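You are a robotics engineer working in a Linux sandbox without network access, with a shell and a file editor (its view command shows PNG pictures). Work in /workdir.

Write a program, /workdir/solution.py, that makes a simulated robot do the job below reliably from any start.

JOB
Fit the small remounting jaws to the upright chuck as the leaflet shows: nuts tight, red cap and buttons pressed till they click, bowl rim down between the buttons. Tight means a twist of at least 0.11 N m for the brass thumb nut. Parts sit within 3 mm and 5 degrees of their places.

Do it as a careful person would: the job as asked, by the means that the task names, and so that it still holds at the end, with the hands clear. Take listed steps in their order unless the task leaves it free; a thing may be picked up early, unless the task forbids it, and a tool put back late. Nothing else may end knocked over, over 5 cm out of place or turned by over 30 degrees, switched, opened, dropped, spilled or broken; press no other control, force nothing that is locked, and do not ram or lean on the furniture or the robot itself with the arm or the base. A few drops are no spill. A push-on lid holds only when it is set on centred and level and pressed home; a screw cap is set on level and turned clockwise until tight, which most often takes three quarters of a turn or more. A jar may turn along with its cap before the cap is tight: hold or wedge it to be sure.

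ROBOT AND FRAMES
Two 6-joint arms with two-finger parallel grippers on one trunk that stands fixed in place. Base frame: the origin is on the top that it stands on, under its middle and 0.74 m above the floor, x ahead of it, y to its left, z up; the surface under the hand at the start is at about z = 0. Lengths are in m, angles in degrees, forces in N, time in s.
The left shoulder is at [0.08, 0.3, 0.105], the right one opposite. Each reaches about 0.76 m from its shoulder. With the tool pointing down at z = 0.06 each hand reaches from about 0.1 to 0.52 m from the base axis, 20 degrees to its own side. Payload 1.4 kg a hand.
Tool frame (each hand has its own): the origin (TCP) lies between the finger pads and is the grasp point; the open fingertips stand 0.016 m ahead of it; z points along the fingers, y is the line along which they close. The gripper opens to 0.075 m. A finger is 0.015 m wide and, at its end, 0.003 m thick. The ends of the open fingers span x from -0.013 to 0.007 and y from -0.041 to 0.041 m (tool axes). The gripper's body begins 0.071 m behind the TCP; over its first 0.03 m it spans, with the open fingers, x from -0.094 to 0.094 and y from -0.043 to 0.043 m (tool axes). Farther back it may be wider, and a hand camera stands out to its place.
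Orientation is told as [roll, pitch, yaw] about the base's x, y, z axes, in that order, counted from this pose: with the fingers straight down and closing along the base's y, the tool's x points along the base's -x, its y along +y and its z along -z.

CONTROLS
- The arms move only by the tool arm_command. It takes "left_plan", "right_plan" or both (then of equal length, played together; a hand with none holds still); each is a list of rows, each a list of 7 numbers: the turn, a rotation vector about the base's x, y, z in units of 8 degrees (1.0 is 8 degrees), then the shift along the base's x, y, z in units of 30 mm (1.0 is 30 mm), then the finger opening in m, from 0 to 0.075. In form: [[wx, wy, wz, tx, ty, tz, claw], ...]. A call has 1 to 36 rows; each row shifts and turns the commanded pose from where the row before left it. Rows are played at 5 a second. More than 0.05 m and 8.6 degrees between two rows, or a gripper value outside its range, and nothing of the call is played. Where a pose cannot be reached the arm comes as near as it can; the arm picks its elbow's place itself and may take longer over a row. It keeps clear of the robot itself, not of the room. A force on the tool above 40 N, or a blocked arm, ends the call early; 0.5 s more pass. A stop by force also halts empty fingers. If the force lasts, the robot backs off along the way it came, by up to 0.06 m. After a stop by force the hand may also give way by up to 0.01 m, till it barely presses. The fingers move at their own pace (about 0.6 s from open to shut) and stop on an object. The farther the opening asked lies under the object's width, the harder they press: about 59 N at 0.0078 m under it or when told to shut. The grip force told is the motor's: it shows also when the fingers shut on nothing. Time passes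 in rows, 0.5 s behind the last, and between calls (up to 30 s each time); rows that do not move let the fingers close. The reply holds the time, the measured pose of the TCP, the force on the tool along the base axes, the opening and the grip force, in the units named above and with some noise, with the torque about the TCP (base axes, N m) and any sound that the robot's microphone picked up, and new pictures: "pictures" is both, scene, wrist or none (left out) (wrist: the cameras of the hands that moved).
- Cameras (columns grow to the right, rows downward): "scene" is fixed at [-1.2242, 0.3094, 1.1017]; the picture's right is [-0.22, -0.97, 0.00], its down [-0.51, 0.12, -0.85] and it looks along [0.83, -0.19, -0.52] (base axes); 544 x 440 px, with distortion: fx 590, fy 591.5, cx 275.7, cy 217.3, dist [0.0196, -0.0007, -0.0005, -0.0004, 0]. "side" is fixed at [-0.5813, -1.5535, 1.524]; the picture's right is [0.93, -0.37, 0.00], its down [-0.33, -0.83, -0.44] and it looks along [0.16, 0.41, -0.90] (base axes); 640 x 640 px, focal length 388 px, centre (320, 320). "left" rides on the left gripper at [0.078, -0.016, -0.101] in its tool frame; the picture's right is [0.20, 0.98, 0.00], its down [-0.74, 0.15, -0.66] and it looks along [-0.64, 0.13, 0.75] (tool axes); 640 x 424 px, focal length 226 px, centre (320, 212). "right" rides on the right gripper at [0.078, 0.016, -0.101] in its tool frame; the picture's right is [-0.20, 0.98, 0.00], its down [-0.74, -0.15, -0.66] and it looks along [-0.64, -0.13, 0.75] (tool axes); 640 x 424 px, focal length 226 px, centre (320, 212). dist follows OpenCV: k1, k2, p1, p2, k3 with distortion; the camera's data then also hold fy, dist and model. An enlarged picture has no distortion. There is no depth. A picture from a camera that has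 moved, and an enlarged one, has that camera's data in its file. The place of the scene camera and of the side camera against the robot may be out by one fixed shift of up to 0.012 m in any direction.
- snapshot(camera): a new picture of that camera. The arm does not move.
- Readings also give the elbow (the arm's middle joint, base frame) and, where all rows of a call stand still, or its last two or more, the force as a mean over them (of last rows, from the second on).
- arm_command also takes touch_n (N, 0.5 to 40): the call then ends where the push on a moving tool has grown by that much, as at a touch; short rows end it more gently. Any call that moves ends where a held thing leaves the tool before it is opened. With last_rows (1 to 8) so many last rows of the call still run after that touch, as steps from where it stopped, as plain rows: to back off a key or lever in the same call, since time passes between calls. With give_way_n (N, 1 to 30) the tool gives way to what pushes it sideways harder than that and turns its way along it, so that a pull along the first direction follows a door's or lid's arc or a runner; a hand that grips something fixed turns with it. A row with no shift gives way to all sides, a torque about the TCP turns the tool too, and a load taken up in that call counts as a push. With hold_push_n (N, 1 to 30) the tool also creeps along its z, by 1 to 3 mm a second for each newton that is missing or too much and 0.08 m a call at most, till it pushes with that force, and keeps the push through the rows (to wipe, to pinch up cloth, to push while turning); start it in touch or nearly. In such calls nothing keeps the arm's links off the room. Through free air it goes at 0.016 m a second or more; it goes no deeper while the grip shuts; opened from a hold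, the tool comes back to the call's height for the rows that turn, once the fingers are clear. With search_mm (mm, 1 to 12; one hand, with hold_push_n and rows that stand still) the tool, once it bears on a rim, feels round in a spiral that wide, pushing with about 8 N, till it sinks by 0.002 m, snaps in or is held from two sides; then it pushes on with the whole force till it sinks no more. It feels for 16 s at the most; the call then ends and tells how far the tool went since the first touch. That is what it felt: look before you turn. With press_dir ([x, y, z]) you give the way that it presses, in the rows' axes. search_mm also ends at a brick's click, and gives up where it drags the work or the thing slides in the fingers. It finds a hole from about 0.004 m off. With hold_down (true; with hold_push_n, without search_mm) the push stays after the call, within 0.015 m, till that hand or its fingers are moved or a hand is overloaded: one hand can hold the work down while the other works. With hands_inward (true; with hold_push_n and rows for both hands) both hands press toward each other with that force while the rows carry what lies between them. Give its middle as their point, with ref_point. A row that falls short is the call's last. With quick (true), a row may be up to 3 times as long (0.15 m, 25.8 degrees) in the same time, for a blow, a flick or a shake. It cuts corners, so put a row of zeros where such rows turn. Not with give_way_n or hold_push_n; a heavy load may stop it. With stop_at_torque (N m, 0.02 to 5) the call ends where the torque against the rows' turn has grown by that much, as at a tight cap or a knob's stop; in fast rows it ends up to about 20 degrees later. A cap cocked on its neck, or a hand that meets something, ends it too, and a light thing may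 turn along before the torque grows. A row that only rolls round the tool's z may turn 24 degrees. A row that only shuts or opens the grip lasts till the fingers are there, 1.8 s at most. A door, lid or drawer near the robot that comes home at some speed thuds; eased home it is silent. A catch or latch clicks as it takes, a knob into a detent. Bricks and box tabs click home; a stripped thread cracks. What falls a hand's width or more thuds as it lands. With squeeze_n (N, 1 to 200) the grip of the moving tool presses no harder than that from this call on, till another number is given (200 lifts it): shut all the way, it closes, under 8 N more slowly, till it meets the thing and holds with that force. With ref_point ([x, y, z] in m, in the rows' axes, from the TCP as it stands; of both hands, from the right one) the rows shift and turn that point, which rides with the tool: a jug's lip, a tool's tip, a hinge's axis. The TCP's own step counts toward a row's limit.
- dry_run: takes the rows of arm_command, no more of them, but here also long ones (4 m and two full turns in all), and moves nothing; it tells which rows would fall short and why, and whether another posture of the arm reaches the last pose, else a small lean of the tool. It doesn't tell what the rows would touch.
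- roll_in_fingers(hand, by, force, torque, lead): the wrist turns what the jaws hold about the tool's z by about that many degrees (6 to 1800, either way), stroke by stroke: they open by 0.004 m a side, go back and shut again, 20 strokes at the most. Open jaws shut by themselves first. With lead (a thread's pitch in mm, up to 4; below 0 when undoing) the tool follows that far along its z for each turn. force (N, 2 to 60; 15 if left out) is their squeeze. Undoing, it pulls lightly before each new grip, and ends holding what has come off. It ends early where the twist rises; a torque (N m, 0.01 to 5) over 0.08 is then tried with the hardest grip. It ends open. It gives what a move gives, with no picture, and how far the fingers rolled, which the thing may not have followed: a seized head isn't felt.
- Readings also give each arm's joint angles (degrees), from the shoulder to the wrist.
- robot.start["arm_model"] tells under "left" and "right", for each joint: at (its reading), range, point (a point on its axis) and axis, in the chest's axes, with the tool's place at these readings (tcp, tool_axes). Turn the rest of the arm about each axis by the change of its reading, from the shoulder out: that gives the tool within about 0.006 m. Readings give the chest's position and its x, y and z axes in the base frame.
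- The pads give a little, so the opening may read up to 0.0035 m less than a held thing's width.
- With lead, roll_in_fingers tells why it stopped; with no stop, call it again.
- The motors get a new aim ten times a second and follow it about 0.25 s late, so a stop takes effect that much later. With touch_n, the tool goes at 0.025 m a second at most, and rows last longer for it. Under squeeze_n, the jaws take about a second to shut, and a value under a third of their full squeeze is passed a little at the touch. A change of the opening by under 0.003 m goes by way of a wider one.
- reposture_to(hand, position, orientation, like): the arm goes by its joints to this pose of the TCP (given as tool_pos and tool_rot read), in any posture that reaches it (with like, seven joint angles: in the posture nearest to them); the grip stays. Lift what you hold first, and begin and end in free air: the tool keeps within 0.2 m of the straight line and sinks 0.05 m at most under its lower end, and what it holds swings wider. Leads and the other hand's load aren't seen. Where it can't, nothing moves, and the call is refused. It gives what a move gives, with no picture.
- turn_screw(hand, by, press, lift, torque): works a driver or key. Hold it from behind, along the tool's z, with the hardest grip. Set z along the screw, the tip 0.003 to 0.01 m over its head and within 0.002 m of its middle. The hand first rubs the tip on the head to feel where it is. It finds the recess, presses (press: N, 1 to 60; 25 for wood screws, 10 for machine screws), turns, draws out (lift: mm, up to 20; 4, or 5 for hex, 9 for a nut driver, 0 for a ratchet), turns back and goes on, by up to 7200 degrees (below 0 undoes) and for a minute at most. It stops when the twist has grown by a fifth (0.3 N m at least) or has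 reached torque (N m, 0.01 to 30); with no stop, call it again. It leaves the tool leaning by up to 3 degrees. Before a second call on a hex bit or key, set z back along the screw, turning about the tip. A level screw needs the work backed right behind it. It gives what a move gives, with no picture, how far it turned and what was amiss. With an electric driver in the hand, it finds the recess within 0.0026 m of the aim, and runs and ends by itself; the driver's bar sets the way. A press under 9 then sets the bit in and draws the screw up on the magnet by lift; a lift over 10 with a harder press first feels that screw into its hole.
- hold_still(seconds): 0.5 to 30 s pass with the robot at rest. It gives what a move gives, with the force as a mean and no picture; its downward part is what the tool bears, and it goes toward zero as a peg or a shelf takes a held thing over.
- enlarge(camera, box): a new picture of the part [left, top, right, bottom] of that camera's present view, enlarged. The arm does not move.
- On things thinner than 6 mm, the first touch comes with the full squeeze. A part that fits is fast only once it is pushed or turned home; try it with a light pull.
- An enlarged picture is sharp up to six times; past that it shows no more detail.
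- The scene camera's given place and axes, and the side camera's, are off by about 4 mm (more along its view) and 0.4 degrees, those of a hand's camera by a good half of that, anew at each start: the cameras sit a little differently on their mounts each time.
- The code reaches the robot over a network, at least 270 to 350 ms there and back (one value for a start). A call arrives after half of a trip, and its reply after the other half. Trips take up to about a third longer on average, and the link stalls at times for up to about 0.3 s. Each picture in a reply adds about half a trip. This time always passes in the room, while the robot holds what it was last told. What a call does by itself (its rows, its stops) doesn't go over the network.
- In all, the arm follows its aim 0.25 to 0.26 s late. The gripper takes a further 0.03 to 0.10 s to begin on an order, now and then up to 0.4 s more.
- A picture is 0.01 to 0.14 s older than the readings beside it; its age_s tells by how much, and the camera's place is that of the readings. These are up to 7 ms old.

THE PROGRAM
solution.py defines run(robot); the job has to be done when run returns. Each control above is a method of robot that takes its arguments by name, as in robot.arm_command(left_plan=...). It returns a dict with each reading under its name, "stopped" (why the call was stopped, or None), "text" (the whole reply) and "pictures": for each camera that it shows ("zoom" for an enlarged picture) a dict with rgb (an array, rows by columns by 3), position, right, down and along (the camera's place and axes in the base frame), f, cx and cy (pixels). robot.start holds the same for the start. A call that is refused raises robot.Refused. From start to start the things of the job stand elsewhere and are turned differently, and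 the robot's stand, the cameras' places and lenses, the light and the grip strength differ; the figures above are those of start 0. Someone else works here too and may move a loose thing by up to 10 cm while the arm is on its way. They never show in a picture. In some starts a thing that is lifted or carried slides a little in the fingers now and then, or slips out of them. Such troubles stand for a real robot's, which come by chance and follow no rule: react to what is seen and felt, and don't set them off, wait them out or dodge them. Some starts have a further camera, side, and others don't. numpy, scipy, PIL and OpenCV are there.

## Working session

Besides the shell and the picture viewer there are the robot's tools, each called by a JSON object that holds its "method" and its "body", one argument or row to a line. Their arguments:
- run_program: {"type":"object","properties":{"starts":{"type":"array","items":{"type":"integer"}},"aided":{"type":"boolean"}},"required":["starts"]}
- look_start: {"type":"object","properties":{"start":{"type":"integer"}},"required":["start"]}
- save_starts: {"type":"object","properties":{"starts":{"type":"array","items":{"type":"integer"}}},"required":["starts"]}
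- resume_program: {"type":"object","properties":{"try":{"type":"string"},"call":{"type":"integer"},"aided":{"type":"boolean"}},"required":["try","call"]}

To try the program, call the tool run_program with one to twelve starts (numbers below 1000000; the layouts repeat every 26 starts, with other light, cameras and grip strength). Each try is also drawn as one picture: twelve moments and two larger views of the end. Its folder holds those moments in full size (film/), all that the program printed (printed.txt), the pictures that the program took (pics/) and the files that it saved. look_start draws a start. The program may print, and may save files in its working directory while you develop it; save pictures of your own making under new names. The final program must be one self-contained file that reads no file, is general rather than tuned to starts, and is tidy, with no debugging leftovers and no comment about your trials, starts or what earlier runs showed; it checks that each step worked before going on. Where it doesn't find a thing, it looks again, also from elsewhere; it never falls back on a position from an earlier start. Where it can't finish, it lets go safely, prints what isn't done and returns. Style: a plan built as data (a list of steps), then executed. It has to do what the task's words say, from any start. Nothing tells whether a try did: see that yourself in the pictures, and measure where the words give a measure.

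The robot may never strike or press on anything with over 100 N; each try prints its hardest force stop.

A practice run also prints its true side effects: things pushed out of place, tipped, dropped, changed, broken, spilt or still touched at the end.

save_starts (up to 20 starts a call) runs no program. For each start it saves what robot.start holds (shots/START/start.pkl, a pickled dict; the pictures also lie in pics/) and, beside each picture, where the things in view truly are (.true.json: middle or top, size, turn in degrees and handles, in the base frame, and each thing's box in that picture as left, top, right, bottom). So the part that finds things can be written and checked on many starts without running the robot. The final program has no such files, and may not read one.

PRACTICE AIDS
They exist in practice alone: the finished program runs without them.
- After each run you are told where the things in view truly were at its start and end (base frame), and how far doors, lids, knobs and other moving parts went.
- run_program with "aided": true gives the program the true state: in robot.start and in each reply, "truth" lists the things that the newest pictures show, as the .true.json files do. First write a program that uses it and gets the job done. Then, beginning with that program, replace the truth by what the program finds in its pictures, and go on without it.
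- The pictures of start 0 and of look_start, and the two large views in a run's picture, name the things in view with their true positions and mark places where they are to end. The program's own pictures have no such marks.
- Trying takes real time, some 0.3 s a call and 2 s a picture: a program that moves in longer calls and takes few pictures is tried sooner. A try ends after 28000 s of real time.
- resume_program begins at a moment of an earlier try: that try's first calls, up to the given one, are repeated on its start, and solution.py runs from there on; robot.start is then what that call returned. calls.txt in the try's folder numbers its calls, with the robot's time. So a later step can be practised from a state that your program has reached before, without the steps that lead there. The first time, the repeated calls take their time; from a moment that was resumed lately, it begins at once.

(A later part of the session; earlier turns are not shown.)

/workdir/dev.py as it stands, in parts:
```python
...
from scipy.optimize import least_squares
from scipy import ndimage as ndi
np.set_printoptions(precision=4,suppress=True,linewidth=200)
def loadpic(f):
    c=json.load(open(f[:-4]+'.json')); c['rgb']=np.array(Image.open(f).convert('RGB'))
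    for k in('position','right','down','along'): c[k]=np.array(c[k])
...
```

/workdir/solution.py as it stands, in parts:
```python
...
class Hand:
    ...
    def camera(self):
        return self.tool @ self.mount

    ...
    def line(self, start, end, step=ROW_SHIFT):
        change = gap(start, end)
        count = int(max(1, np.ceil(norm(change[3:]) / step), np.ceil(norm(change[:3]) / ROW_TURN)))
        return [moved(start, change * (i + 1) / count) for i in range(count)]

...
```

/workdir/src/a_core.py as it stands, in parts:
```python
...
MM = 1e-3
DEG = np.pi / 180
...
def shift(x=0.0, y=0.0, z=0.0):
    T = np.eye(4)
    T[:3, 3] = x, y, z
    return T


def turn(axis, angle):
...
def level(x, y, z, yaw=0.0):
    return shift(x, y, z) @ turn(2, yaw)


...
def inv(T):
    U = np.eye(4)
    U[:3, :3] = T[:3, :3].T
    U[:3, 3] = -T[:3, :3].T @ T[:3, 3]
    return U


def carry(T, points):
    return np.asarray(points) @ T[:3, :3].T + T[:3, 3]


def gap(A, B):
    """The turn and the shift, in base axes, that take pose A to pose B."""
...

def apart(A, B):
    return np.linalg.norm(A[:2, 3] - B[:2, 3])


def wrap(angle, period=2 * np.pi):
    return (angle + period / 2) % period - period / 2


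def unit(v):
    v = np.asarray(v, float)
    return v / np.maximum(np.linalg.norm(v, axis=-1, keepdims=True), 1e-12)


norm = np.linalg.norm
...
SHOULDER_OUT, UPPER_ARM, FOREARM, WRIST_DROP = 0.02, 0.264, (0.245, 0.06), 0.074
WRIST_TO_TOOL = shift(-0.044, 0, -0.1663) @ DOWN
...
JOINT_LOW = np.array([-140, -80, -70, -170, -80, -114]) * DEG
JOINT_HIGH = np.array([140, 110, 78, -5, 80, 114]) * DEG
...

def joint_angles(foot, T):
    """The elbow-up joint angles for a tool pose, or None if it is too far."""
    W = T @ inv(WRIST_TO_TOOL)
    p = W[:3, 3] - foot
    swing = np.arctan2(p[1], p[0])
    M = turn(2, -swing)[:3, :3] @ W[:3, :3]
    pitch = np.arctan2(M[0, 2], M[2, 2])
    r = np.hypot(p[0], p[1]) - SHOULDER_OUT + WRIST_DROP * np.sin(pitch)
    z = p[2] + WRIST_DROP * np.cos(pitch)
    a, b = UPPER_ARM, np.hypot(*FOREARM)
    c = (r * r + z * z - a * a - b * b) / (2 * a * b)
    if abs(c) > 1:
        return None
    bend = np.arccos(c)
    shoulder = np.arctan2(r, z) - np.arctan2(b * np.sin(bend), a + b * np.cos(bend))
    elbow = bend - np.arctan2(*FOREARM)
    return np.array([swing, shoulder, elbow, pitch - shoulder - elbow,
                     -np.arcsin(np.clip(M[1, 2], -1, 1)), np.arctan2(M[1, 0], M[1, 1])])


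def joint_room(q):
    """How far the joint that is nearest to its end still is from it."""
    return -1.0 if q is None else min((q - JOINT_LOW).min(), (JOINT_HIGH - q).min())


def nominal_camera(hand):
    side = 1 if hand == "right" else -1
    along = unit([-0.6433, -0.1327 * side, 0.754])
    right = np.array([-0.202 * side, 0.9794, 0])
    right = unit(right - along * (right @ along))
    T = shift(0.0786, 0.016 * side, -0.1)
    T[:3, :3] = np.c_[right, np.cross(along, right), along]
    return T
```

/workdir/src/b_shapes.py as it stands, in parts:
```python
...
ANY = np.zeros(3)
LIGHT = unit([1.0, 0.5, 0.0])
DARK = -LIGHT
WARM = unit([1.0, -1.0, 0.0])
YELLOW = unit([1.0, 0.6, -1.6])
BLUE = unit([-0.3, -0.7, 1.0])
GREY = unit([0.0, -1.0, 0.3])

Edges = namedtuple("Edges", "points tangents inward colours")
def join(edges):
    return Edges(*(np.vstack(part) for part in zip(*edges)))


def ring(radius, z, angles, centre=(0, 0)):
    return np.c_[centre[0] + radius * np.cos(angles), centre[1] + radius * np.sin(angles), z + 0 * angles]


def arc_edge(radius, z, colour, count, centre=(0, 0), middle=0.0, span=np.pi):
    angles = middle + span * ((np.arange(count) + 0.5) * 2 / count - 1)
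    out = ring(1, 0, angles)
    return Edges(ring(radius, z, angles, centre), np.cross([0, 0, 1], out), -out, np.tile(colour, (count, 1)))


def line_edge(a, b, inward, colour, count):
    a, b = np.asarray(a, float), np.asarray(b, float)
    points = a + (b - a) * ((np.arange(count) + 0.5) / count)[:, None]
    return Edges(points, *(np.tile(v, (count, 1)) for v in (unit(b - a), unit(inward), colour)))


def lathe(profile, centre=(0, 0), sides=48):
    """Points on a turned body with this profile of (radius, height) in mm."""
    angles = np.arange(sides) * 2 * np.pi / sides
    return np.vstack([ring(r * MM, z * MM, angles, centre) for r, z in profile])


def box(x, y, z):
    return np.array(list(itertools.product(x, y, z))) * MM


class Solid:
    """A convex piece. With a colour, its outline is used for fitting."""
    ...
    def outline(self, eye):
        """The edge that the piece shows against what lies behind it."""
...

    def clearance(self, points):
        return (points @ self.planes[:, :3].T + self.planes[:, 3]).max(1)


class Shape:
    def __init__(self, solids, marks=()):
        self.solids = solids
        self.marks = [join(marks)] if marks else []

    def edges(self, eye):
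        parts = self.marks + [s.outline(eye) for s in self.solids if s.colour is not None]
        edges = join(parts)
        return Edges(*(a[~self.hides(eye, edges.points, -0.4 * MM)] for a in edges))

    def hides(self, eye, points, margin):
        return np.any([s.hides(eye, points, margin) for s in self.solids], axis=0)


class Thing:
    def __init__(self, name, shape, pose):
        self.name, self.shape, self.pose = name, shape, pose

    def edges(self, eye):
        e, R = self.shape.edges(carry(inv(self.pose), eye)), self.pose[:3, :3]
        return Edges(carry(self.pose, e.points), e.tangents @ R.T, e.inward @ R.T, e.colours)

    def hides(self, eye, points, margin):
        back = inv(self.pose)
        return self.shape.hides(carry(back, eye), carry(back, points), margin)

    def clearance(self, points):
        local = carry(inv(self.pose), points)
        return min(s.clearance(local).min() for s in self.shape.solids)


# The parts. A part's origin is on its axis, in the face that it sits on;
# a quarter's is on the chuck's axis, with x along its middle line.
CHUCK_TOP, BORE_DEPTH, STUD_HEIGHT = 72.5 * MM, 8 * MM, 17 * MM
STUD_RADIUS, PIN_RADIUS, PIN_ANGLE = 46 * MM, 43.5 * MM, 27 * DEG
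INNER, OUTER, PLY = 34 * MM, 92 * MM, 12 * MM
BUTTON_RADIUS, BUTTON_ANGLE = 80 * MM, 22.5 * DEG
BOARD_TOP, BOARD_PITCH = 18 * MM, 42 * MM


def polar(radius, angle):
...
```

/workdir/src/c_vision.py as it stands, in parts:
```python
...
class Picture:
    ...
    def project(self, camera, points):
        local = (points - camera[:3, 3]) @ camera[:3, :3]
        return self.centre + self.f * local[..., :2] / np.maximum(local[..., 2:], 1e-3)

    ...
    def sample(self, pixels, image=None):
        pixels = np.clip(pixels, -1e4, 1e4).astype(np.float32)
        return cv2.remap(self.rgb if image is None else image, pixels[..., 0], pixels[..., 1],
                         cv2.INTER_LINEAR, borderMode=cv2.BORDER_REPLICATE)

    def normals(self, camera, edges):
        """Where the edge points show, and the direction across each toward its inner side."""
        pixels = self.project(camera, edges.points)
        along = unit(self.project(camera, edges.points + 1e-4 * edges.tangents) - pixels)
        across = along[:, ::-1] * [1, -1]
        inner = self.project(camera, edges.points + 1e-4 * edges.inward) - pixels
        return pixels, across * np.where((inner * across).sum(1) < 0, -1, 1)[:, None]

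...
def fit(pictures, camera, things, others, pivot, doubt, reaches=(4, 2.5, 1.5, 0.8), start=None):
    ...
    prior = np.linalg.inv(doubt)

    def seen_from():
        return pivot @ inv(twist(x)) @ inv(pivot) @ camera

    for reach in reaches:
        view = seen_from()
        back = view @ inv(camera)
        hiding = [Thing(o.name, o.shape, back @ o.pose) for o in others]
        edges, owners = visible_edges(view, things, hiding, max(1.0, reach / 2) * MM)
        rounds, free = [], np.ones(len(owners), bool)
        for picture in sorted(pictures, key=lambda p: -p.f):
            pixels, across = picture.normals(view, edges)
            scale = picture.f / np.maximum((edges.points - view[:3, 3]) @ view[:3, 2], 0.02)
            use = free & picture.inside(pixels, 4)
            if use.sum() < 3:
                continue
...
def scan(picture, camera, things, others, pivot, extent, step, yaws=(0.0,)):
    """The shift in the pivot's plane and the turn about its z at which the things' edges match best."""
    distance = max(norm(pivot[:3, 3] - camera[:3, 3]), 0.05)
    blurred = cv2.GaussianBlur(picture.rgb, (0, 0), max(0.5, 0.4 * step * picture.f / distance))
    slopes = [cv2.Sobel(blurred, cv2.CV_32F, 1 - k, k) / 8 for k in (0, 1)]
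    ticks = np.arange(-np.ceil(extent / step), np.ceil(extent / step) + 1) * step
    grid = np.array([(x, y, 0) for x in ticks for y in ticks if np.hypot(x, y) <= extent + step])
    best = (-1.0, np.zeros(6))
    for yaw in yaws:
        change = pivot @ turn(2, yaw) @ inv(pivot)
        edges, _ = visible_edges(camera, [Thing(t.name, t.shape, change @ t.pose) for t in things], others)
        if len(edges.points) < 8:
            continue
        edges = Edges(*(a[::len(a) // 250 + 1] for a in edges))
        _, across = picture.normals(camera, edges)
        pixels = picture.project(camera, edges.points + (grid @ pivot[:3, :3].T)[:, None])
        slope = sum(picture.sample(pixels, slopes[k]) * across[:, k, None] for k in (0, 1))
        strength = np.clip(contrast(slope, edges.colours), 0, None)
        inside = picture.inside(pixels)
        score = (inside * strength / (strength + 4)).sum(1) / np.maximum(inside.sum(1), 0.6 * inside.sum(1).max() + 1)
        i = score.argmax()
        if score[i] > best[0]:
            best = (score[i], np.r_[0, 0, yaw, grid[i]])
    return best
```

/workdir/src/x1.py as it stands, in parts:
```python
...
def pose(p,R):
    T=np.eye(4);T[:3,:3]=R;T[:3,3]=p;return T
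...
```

```bash
cd /workdir && mkdir -p old && mv g[1-5].py k1.py t[0-9]*.py dev.py old/ && mv src/x*.py old/ && python3 - <<'EOF'
import re
p='src/a_core.py';s=open(p).read()
a=s.index('def joint_angles');b=s.index('def nominal_camera')
s=s[:a]+'''def joint_angles(foot, T):
    """The elbow-up joint angles for one tool pose or many. Too far a pose gives a straight elbow."""
    W = T @ inv(WRIST_TO_TOOL)
    x, y, z = np.moveaxis(W[..., :3, 3] - foot, -1, 0)
    swing = np.arctan2(y, x)
    c, s = np.cos(swing)[..., None], np.sin(swing)[..., None]
    ahead, aside = c * W[..., 0, :3] + s * W[..., 1, :3], c * W[..., 1, :3] - s * W[..., 0, :3]
    pitch = np.arctan2(ahead[..., 2], W[..., 2, 2])
    r = np.hypot(x, y) - SHOULDER_OUT + WRIST_DROP * np.sin(pitch)
    z = z + WRIST_DROP * np.cos(pitch)
    a, b = UPPER_ARM, np.hypot(*FOREARM)
    bend = np.arccos(np.clip((r * r + z * z - a * a - b * b) / (2 * a * b), -1, 1))
    shoulder = np.arctan2(r, z) - np.arctan2(b * np.sin(bend), a + b * np.cos(bend))
    elbow = bend - np.arctan2(*FOREARM)
    return np.stack([swing, shoulder, elbow, pitch - shoulder - elbow, -np.arcsin(np.clip(aside[..., 2], -1, 1)),
                     np.arctan2(aside[..., 0], aside[..., 1])], axis=-1)


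def joint_room(q):
    """How far the joint that is nearest to its end still is from it."""
    return np.minimum(q - JOINT_LOW, JOINT_HIGH - q).min(-1)


'''+s[b:]
s=s.replace('''from scipy import ndimage
from scipy.spatial import ConvexHull''','''from scipy import ndimage
from scipy.linalg import block_diag
from scipy.optimize import linear_sum_assignment
from scipy.spatial import ConvexHull''')
s=s.replace('''def carry(T, points):
    return np.asarray(points) @ T[:3, :3].T + T[:3, 3]
''','''def carry(T, points):
    """The points as moved by one pose, or by each of many."""
    points = np.asarray(points)
    return points @ np.swapaxes(T[..., :3, :3], -1, -2) + (T[..., None, :3, 3] if T.ndim > 2 else T[:3, 3])
''')
s=s.replace('''def apart(A, B):
    return np.linalg.norm(A[:2, 3] - B[:2, 3])


def wrap(angle, period=2 * np.pi):
    return (angle + period / 2) % period - period / 2


''','''def apart(a, b):
    return np.linalg.norm((a - b)[..., :2], axis=-1)


def sizes(turns, shifts):
    """Three turns in degrees and three shifts in mm as one vector."""
    return np.r_[np.ones(3) * turns * DEG, np.ones(3) * shifts * MM]


def lever(arm):
    """Maps a turn and a shift at one point to those at the point that lies this far from it."""
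    M = np.eye(6)
    M[3:, :3] = np.cross(np.eye(3), arm).T
    return M


''')
open(p,'w').write(s)

p='src/b_shapes.py';s=open(p).read()
a=s.index('class Shape:')
s=s[:a]+'''class Shape:
    """Solids, further edges on them (marks), and a tint: the logs of R/G, B/G and G, less the table's."""

    def __init__(self, name, solids, marks=(), tint=(0, 0, 0)):
        self.name, self.solids, self.tint = name, solids, np.array(tint)
        self.marks = [join(marks)] if marks else []
        self.points = np.vstack([s.points for s in solids])
        self.middle = (self.points.min(0) + self.points.max(0)) / 2

    def edges(self, eye):
        edges = join(self.marks + [s.outline(eye) for s in self.solids if s.colour is not None])
        shown = ~self.hides(eye, edges.points, -0.4 * MM)
        return Edges(*(a[shown] for a in edges))

    def hides(self, eye, points, margin):
        return np.any([s.hides(eye, points, margin) for s in self.solids], axis=0)


class Thing:
    def __init__(self, shape, pose):
        self.shape, self.pose = shape, pose

    def within(self, frame):
        return Thing(self.shape, frame @ self.pose)

    @property
    def centre(self):
        return carry(self.pose, self.shape.middle)

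    def edges(self, eye):
        e, R = self.shape.edges(carry(inv(self.pose), eye)), self.pose[:3, :3]
        return Edges(carry(self.pose, e.points), e.tangents @ R.T, e.inward @ R.T, e.colours)

    def hides(self, eye, points, margin):
        back = inv(self.pose)
        return self.shape.hides(carry(back, eye), carry(back, points), margin)

    def pieces(self):
        return [carry(self.pose, s.points) for s in self.shape.solids]


# A part's origin is on its axis, in the face that it sits on. A quarter's is on the
# chuck's axis, with x along its middle line. The chuck's is in the top of its jaws.
CHUCK_TOP, BORE_DEPTH, STUD_HEIGHT = 72.5 * MM, 8 * MM, 17 * MM
STUD_RADIUS, PIN_RADIUS, PIN_ANGLE = 46 * MM, 43.5 * MM, 27 * DEG
INNER, OUTER, PLY = 34 * MM, 92 * MM, 12 * MM
BUTTON_RADIUS, BUTTON_ANGLE = 80 * MM, 22.5 * DEG
BOARD_TOP, BOARD_PITCH = 18 * MM, 42 * MM
BLACK_TINT = (0.21, 0.19, -0.85)


def polar(radius, angle):
    return radius * np.cos(angle), radius * np.sin(angle)


def wedge(radii, heights, middle, span):
    return np.vstack([ring(r, z, middle + np.linspace(-span, span, 4)) for r in radii for z in heights])


def quarter_shape():
    holes = [(polar(STUD_RADIUS, 0), 3.2 * MM)]
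    for side in (1, -1):
        holes.append((polar(PIN_RADIUS, side * PIN_ANGLE), 2.67 * MM))
        holes += [(polar(r * MM, side * BUTTON_ANGLE), 2.88 * MM) for r in (56, 68, 80)]
    marks = [arc_edge(r, PLY, DARK, 10, centre) for centre, r in holes]
    marks += [arc_edge(OUTER, PLY, LIGHT, 40, span=43 * DEG), arc_edge(INNER, PLY, DARK, 16, span=41 * DEG)]
    for side in (1, -1):
        along, inward = unit([1, side, 0]), unit([1, -side, 0])
        start = inward * 0.64 * MM + [0, 0, PLY]
        marks.append(line_edge(start + along * 36 * MM, start + along * 90 * MM, inward, LIGHT, 18))
    solids = [Solid(wedge((INNER, OUTER), (0, PLY), a * DEG, 15 * DEG)) for a in (-29.5, 0, 29.5)]
    return Shape("quarter", solids, marks, (0.31, -0.02, 0.4))


def chuck_shape():
    marks = [arc_edge(11.05 * MM, -BORE_DEPTH, ANY, 24)]
    solids = [Solid(lathe([(52, -64), (52, -9)], sides=16))]
    for angle in np.arange(4) * 90 * DEG:
        marks += [arc_edge(52.5 * MM, 0, ANY, 22, middle=angle, span=42 * DEG),
                  arc_edge(18 * MM, 0, ANY, 8, middle=angle, span=36 * DEG)]
        along, across = ring(1, 0, np.array([45, 135]) * DEG + angle)
        for side in (1, -1):
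            start = across * side * 1.5 * MM
            marks.append(line_edge(start + along * 21 * MM, start + along * 50 * MM, across, ANY, 7))
            solids += [Solid(wedge((19 * MM, 52 * MM), (-BORE_DEPTH, 0), angle + side * 22 * DEG, 22 * DEG)),
                       Solid(lathe([(2.5, 0), (2.5, 7), (1.5, 8)], polar(PIN_RADIUS, angle + side * PIN_ANGLE), 8))]
        solids.append(Solid(lathe([(3, 2), (3, 16.4), (2.5, 17)], polar(STUD_RADIUS, angle), 16), LIGHT, 14))
    return Shape("chuck", solids, marks, BLACK_TINT)


def button_shape():
    head = [(9, 0), (9, 13.5), (8.67, 14.75), (7.75, 15.67), (6.5, 16)]
    return Shape("button", [Solid(lathe(head), DARK, 44, 4), Solid(lathe([(2.8, -10), (2.8, 0)], sides=16))],
                 tint=BLACK_TINT)


def nut_shape():
    return Shape("nut", [Solid(lathe([(10.8, 5), (10.8, 13), (10.3, 14)]), YELLOW, 44, 4),
                         Solid(lathe([(6, 0), (6, 5)], sides=16))],
                 [arc_edge(3.3 * MM, 14 * MM, DARK, 20), arc_edge(10.3 * MM, 14 * MM, LIGHT, 30)], (0.47, -0.84, 0.15))


def cap_shape():
    return Shape("cap", [Solid(lathe([(14.9, 0), (14.9, 2.6)]), WARM, 48, 4),
                         Solid(lathe([(7, 3), (6.6, 16), (5.6, 17)]), ANY, 30, 4),
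                         Solid(lathe([(10.5, -8), (10.5, 0)], sides=16))], tint=(1.3, 0.05, -0.7))


def bowl_shape():
    profile = [(70, 0), (70, 12), (69.1, 20), (66, 30), (59.7, 38), (52, 45), (43.4, 50), (32, 54)]
    return Shape("bowl", [Solid(lathe(profile), WARM, 110, 4), Solid(lathe([(22, 54), (22, 63)], sides=16))],
                 [arc_edge(22.1 * MM, 63 * MM, ANY, 50)], (0.52, -0.37, 0.08))


QUARTER, CHUCK, BUTTON = quarter_shape(), chuck_shape(), button_shape()
NUT, CAP, BOWL = nut_shape(), cap_shape(), bowl_shape()
BOARD = Shape("board", [Solid(box((-105, 105), (-63, 63), (0, BOARD_TOP / MM)), WARM, 150)], tint=(0.48, -0.22, -0.1))
CHUCK_BASE = Shape("base", [Solid(lathe([(82, 0), (82, 10)], sides=16))])
BUTTON_HOLES = [shift(i * BOARD_PITCH, j * BOARD_PITCH, BOARD_TOP) for i in (-2, -1, 0, 1) for j in (0, 1)]
CAP_HOLE = shift(2 * BOARD_PITCH, 0, BOARD_TOP)

# One finger's corners in mm, in tool axes, with y counted from its pad.
FINGER = np.array([[8.08, -0.75, 13.26], [-6.45, -0.13, 15.23], [-39.03, 1.36, -22.45],
                   [6.31, 3.69, 11.55], [6.26, 7.53, -10.46], [7.03, 17.98, -37.45]])
FINGER_TIP = [[7.5, -0.5, 14], [-7.2, -0.5, 15.4], [6, 3.6, 14], [-7.2, 3, 15.4]]
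FINGER_WAIST = [[7, 0, -10], [-29, 0, -10], [6, 7.5, -10], [-29, 5, -10]]
FINGER_ROOT = [[7, 1, -62], [-74, 1, -62], [7, 28, -62], [-74, 28, -62]]


def finger_shape(side):
    mirror = np.array([1, side, 1]) * MM
    corners = FINGER * mirror
    spans = ((0, 1, [0, 0, -1], 5), (1, 2, [1, 0, 0], 16), (3, 4, [0, -side, 0], 12), (4, 5, [0, -side, 0], 12))
    marks = [line_edge(0.85 * corners[a] + 0.15 * corners[b], 0.15 * corners[a] + 0.85 * corners[b], inward, DARK, n)
             for a, b, inward, n in spans]
    end = corners[0] + [0, side * 1.6 * MM, 0]
    marks.append(line_edge(end - [0, 0.4 * MM, 0], end + [0, 0.4 * MM, 0], [0, 0, -1], DARK, 3))
    solids = [Solid(np.array(part) * mirror) for part in (FINGER_TIP + FINGER_WAIST, FINGER_WAIST + FINGER_ROOT)]
    return Shape("finger", solids, marks)


FINGERS = {side: finger_shape(side) for side in (1, -1)}
PALM = Shape("palm", [Solid(box((-94, 7), (-48, 48), (-130, -60)))])


def gripper(opening):
    return [Thing(FINGERS[side], shift(y=side * opening / 2)) for side in (1, -1)] + [Thing(PALM, np.eye(4))]


def hand_points(opening):
    """Points all over the fingers, the palm, the camera and the wrist, with some room round them."""
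    finger = np.vstack([np.linspace(FINGER_TIP, FINGER_WAIST, 4).reshape(-1, 3),
                        np.linspace(FINGER_WAIST, FINGER_ROOT, 5).reshape(-1, 3)])
    finger = np.vstack([finger, (finger[::2] + finger[1::2]) / 2]) * MM + [0, opening / 2, 0]
    across = np.linspace(-42, 42, 7)
    return np.vstack([finger, finger * [1, -1, 1], box(np.linspace(-102, 18, 7), (-54, 0, 54), [-60]),
                      box([101], across, [-81]), box([117], across, [-102]),
                      box((-100, 12), (-50, 50), (-130, -240))])
'''
s=s.replace('''
    def clearance(self, points):
        return (points @ self.planes[:, :3].T + self.planes[:, 3]).max(1)
''','')
s=s.replace('''BLUE = unit([-0.3, -0.7, 1.0])
GREY = unit([0.0, -1.0, 0.3])
''','')
open(p,'w').write(s)

p='src/c_vision.py';s=open(p).read()
s=s.replace('[Thing(o.name, o.shape, back @ o.pose) for o in others]','[other.within(back) for other in others]')
s=s.replace('[Thing(t.name, t.shape, change @ t.pose) for t in things]','[thing.within(change) for thing in things]')
s=s.replace('''    def normals(self, camera, edges):''','''    def tints(self):
        red, green, blue = np.moveaxis(np.log(self.rgb + 4), -1, 0)
        return np.dstack([red - green, blue - green, green])

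    def cover(self, camera, things):
        """The pixels in which these things show."""
        mask = np.zeros(self.rgb.shape[:2], np.uint8)
        for points in (piece for thing in things for piece in thing.pieces()):
            if ((points - camera[:3, 3]) @ camera[:3, 2]).min() > 0.01:
                cv2.fillConvexPoly(mask, cv2.convexHull(self.project(camera, points).astype(np.int32)), 1)
        return cv2.dilate(mask, np.ones((7, 7), np.uint8)) > 0

    def normals(self, camera, edges):''')
s+='''

# ---------------------------------------------------------------- finding things by their colour

class Grid:
    """A value for each cell of a level area."""

    def __init__(self, cell, low=(-0.2, -0.9), high=(0.9, 0.9)):
        self.cell, self.low = cell, np.array(low)
        self.values = np.zeros(np.ceil((np.array(high) - low) / cell).astype(int) + 1, np.float32)

    def index(self, points):
        return np.round((points[..., :2] - self.low) / self.cell).astype(np.int32)

    def at(self, points):
        i = np.clip(self.index(points), 0, np.array(self.values.shape) - 1)
        return self.values[i[..., 0], i[..., 1]]

    def points(self):
        return np.dstack([np.moveaxis(np.indices(self.values.shape), 0, -1) * self.cell + self.low, 0 * self.values])

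    def pile(self, things):
        """Sets each cell to the height of the things above it."""
        layers = []
        for points in (piece for thing in things for piece in thing.pieces()):
            heights = np.linspace(points[:, 2].min(), points[:, 2].max(), 5)
            layers += [(top, points[points[:, 2] >= bottom]) for bottom, top in zip(heights, heights[1:])]
        for top, points in sorted(layers, key=lambda layer: layer[0]):
            cv2.fillConvexPoly(self.values, cv2.convexHull(self.index(points)[:, ::-1].copy()), max(float(top), 0.0))
        return self


def table_tint(picture):
    """The tint of the green table top."""
    tints = picture.tints().reshape(-1, 3)[::5]
    green = tints[(tints[:, 0] < -0.12) & (tints[:, 1] < -0.08) & (tints[:, 2] > 3.6)]
    if len(green) < 1500:
        return None
    return np.median(green[norm((green - np.median(green, axis=0))[:, :2], axis=1) < 0.08], axis=0)


def likeness(tints, tint):
    """How much each pixel looks like this tint, from 0 to 1."""
    spread = np.array([0.08 + 0.16 * abs(tint[0]), 0.1 + 0.2 * abs(tint[1]), 0.3 + 0.3 * abs(tint[2])])
    return (1 / (1 + (((tints - tint) / spread) ** 2).sum(-1) ** 2 / 9)).astype(np.float32)


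def stencil(thing):
    """Points on top of the thing, and points just beside it, low and high."""
    size = np.ptp(carry(thing.pose, thing.shape.points), axis=0)[:2].max()
    grid = Grid(size / 30, (-0.8 * size,) * 2, (0.8 * size,) * 2).pile([thing])
    filled, points = grid.values > 0, grid.points()
    away = ndimage.distance_transform_edt(~filled)
    inside = (points + grid.values[..., None] * [0, 0, 1])[ndimage.binary_erosion(filled, iterations=2)]
    beside = points[(away > 2.5) & (away < 4)]
    inside, beside = (p[np.linspace(0, len(p) - 1, 32).astype(int)] for p in (inside, beside))
    return np.vstack([inside, beside, beside + [0, 0, np.median(inside[:, 2])]])


def blots(picture, camera, alike, blind, thing, places, yaws, count):
    """The places and turns at which the thing would best explain the pixels of its colour."""
    points = stencil(thing)
    ahead = places + [0, 0, np.median(points[:32, 2])]
    pixels = picture.project(camera, ahead)
    seen = picture.inside(pixels) & ((ahead - camera[:3, 3]) @ camera[:3, 2] > 0.03)
    places, pixels = places[seen], pixels[seen].astype(int)
    places = places[cv2.blur(alike * ~blind, (11, 11))[pixels[:, 1], pixels[:, 0]] > 0.25][:30000]
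    if not len(places):
        return []
    image, scores = np.dstack([alike, ~blind]).astype(np.float32), []
    for yaw in yaws:
        pixels = picture.project(camera, places[:, None] + carry(turn(2, yaw), points))
        values = picture.sample(pixels, image)
        known = (picture.inside(pixels) * values[..., 1]).reshape(len(places), 3, -1)
        like = values[..., 0].reshape(known.shape) * known + 0.3 * (1 - known)
        scores.append(like[:, 0].mean(1) - like[:, 1:].min(1).mean(1))
    scores, found = np.array(scores), []
    while len(found) < count and scores.max() > 0.3:
        i, j = np.unravel_index(scores.argmax(), scores.shape)
        found.append(level(*places[j], yaws[i]))
        scores[:, apart(places, places[j]) < 0.3 * np.ptp(points[:, 0])] = 0
    return found
'''
open(p,'w').write(s)
EOF
python3 - <<'EOF'
import pickle
d=pickle.load(open('/workdir/runs/007_start2/log.pkl','rb'))
print(len(d)); r=d[1]
print({k:(v if k not in('pictures','text','arm_model') else '..') for k,v in r.items()}); print(r['text']); print(r['pictures'].keys())
print(d[0].keys())
EOF
cat runs/007_start2/solution.py | tail -40
```

```text
5
{'stopped': None, 'text': '..', 't': 1.5, 'left_tool_pos': [0.3037, 0.2985, 0.1669], 'left_tool_rot': [-0.5, -0.6, 0.4], 'left_force': [1.0, 0.1, 0.8], 'left_moment': [-0.01, -0.02, 0.03], 'left_opening': 0.0752, 'left_finger_force': 0.0, 'left_joint angles': [0.0, 3.5, 0.0, 91.3, 84.5, 89.5, 0.3], 'left_elbow': [0.0953, 0.3005, 0.371], 'right_tool_pos': [0.306, -0.298, 0.1707], 'right_tool_rot': [0.5, -0.4, 0.0], 'right_force': [1.4, 0.7, -0.1], 'right_moment': [0.02, -0.04, -0.01], 'right_opening': 0.0751, 'right_finger_force': 0.0, 'right_joint angles': [0.1, 4.3, 0.0, 89.6, 85.7, 89.5, 0.1], 'right_elbow': [0.0995, -0.2991,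 0.3691], "left joints allow a turn about the tool's z of": [120.0, -120.0], "right joints allow a turn about the tool's z of": [120.0, -120.0], 'chest position': [-0.0002, 0.0002, 0.105], 'chest axes': [[1.0, 0.0, 0.0], [0.0, 1.0, 0.0], [0.0, 0.0, 1.0]], 'pictures': '..'}
t: 1.5
left_tool_pos: [0.3037, 0.2985, 0.1669]
left_tool_rot: [-0.5, -0.6, 0.4]
left_force: [1.0, 0.1, 0.8]
left_moment: [-0.01, -0.02, 0.03]
left_opening: 0.0752
left_finger_force: 0.0
left_joint angles: [0.0, 3.5, 0.0, 91.3, 84.5, 89.5, 0.3]
left_elbow: [0.0953, 0.3005, 0.371]
right_tool_pos: [0.306, -0.298, 0.1707]
right_tool_rot: [0.5, -0.4, 0.0]
right_force: [1.4, 0.7, -0.1]
right_moment: [0.02, -0.04, -0.01]
right_opening: 0.0751
right_finger_force: 0.0
right_joint angles: [0.1, 4.3, 0.0, 89.6, 85.7, 89.5, 0.1]
right_elbow: [0.0995, -0.2991, 0.3691]
left joints allow a turn about the tool's z of: [120.0, -120.0]
right joints allow a turn about the tool's z of: [120.0, -120.0]
chest position: [-0.0002, 0.0002, 0.105]
chest axes: [[1.0, 0.0, 0.0], [0.0, 1.0, 0.0], [0.0, 0.0, 1.0]]
dict_keys(['right', 'left'])
dict_keys(['stopped', 'text', 't', 'left_tool_pos', 'left_tool_rot', 'left_force', 'left_moment', 'left_opening', 'left_finger_force', 'left_joint angles', 'left_elbow', 'right_tool_pos', 'right_tool_rot', 'right_force', 'right_moment', 'right_opening', 'right_finger_force', 'right_joint angles', 'right_elbow', 'chest position', 'chest axes', 'pictures', 'arm_model'])
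    W=T@np.linalg.inv(pose([-.044,0,-.1663],R0));p=W[:3,3]-[.06,y,.105]
    q1=np.arctan2(p[1],p[0]);M=rot(2,-q1)[:3,:3]@W[:3,:3]
    q5=-np.arcsin(M[1,2]);ph=np.arctan2(M[0,2],M[2,2]);q6=np.arctan2(M[1,0],M[1,1])
    r=np.hypot(p[0],p[1])-.02+.074*np.sin(ph);z=p[2]+.074*np.cos(ph)
    a,b=.264,np.hypot(.245,.06);c=(r*r+z*z-a*a-b*b)/(2*a*b)
    if abs(c)>1: return None
    e=np.arccos(c);q2=np.arctan2(r,z)-np.arctan2(b*np.sin(e),a+b*np.cos(e));q3=e-np.arctan2(.245,.06)
    return np.array([q1,q2,q3,ph-q2-q3,q5,q6])
H=('left','right')
class B:
    def __init__(s,robot):
        s.r=robot;s.last=robot.start;s.cmd={h:s.T(h) for h in H};s.g={h:.075 for h in H}
    def T(s,h): return pose(s.last[h+'_tool_pos'],rpy(s.last[h+'_tool_rot']))
    def q(s,h): return ik(h,s.T(h))
    def play(s,plans,**k):
        a={}
        for h,Ts in plans.items():
            rows=[]
            for T in Ts:
                c=s.cmd[h];rows.append([float(x) for x in np.r_[Rot.from_matrix(T[:3,:3]@c[:3,:3].T).as_rotvec(degrees=True)/8,(T[:3,3]-c[:3,3])/.03,s.g[h]]]);s.cmd[h]=T
            a[h+'_plan']=rows
        s.last=s.r.arm_command(**a,**k)
        for x in s.last['text'].split('\n'):
            if 'reach' in x or 'stopped' in x: print('!!',x)
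        return s.last
    def goq(s,qs,still=1,**k):
        q0={h:ik(h,s.cmd[h]) for h in qs}
        n=1
        for h in qs:
            for n_ in range(n,36):
                Ts=[fk(h,q0[h]+(qs[h]-q0[h])*i/n_) for i in range(n_+1)]
                if all(np.linalg.norm(a[:3,3]-b[:3,3])<.04 and Rot.from_matrix(a[:3,:3]@b[:3,:3].T).magnitude()<np.radians(8.2) for a,b in zip(Ts,Ts[1:])): break
            n=n_
        return s.play({h:[fk(h,q0[h]+(qs[h]-q0[h])*min(1,i/n)) for i in range(1,n+1+still)] for h in qs},**k)
def run(robot):
    b=B(robot);D=[robot.start]
    for p,yaw in [((.30,-.30,.17),0),((.22,-.24,.17),-80),((.24,-.25,.17),100),((.31,-.14,.165),35)]:
        qs={h:ik(h,pose(np.array(p)*[1,s,1],rpy([0,0,yaw*s]))) for h,s in(('left',-1),('right',1))}
        D.append(b.goq(qs,still=1,pictures='wrist'))
    pickle.dump(D,open('log.pkl','wb'))
```

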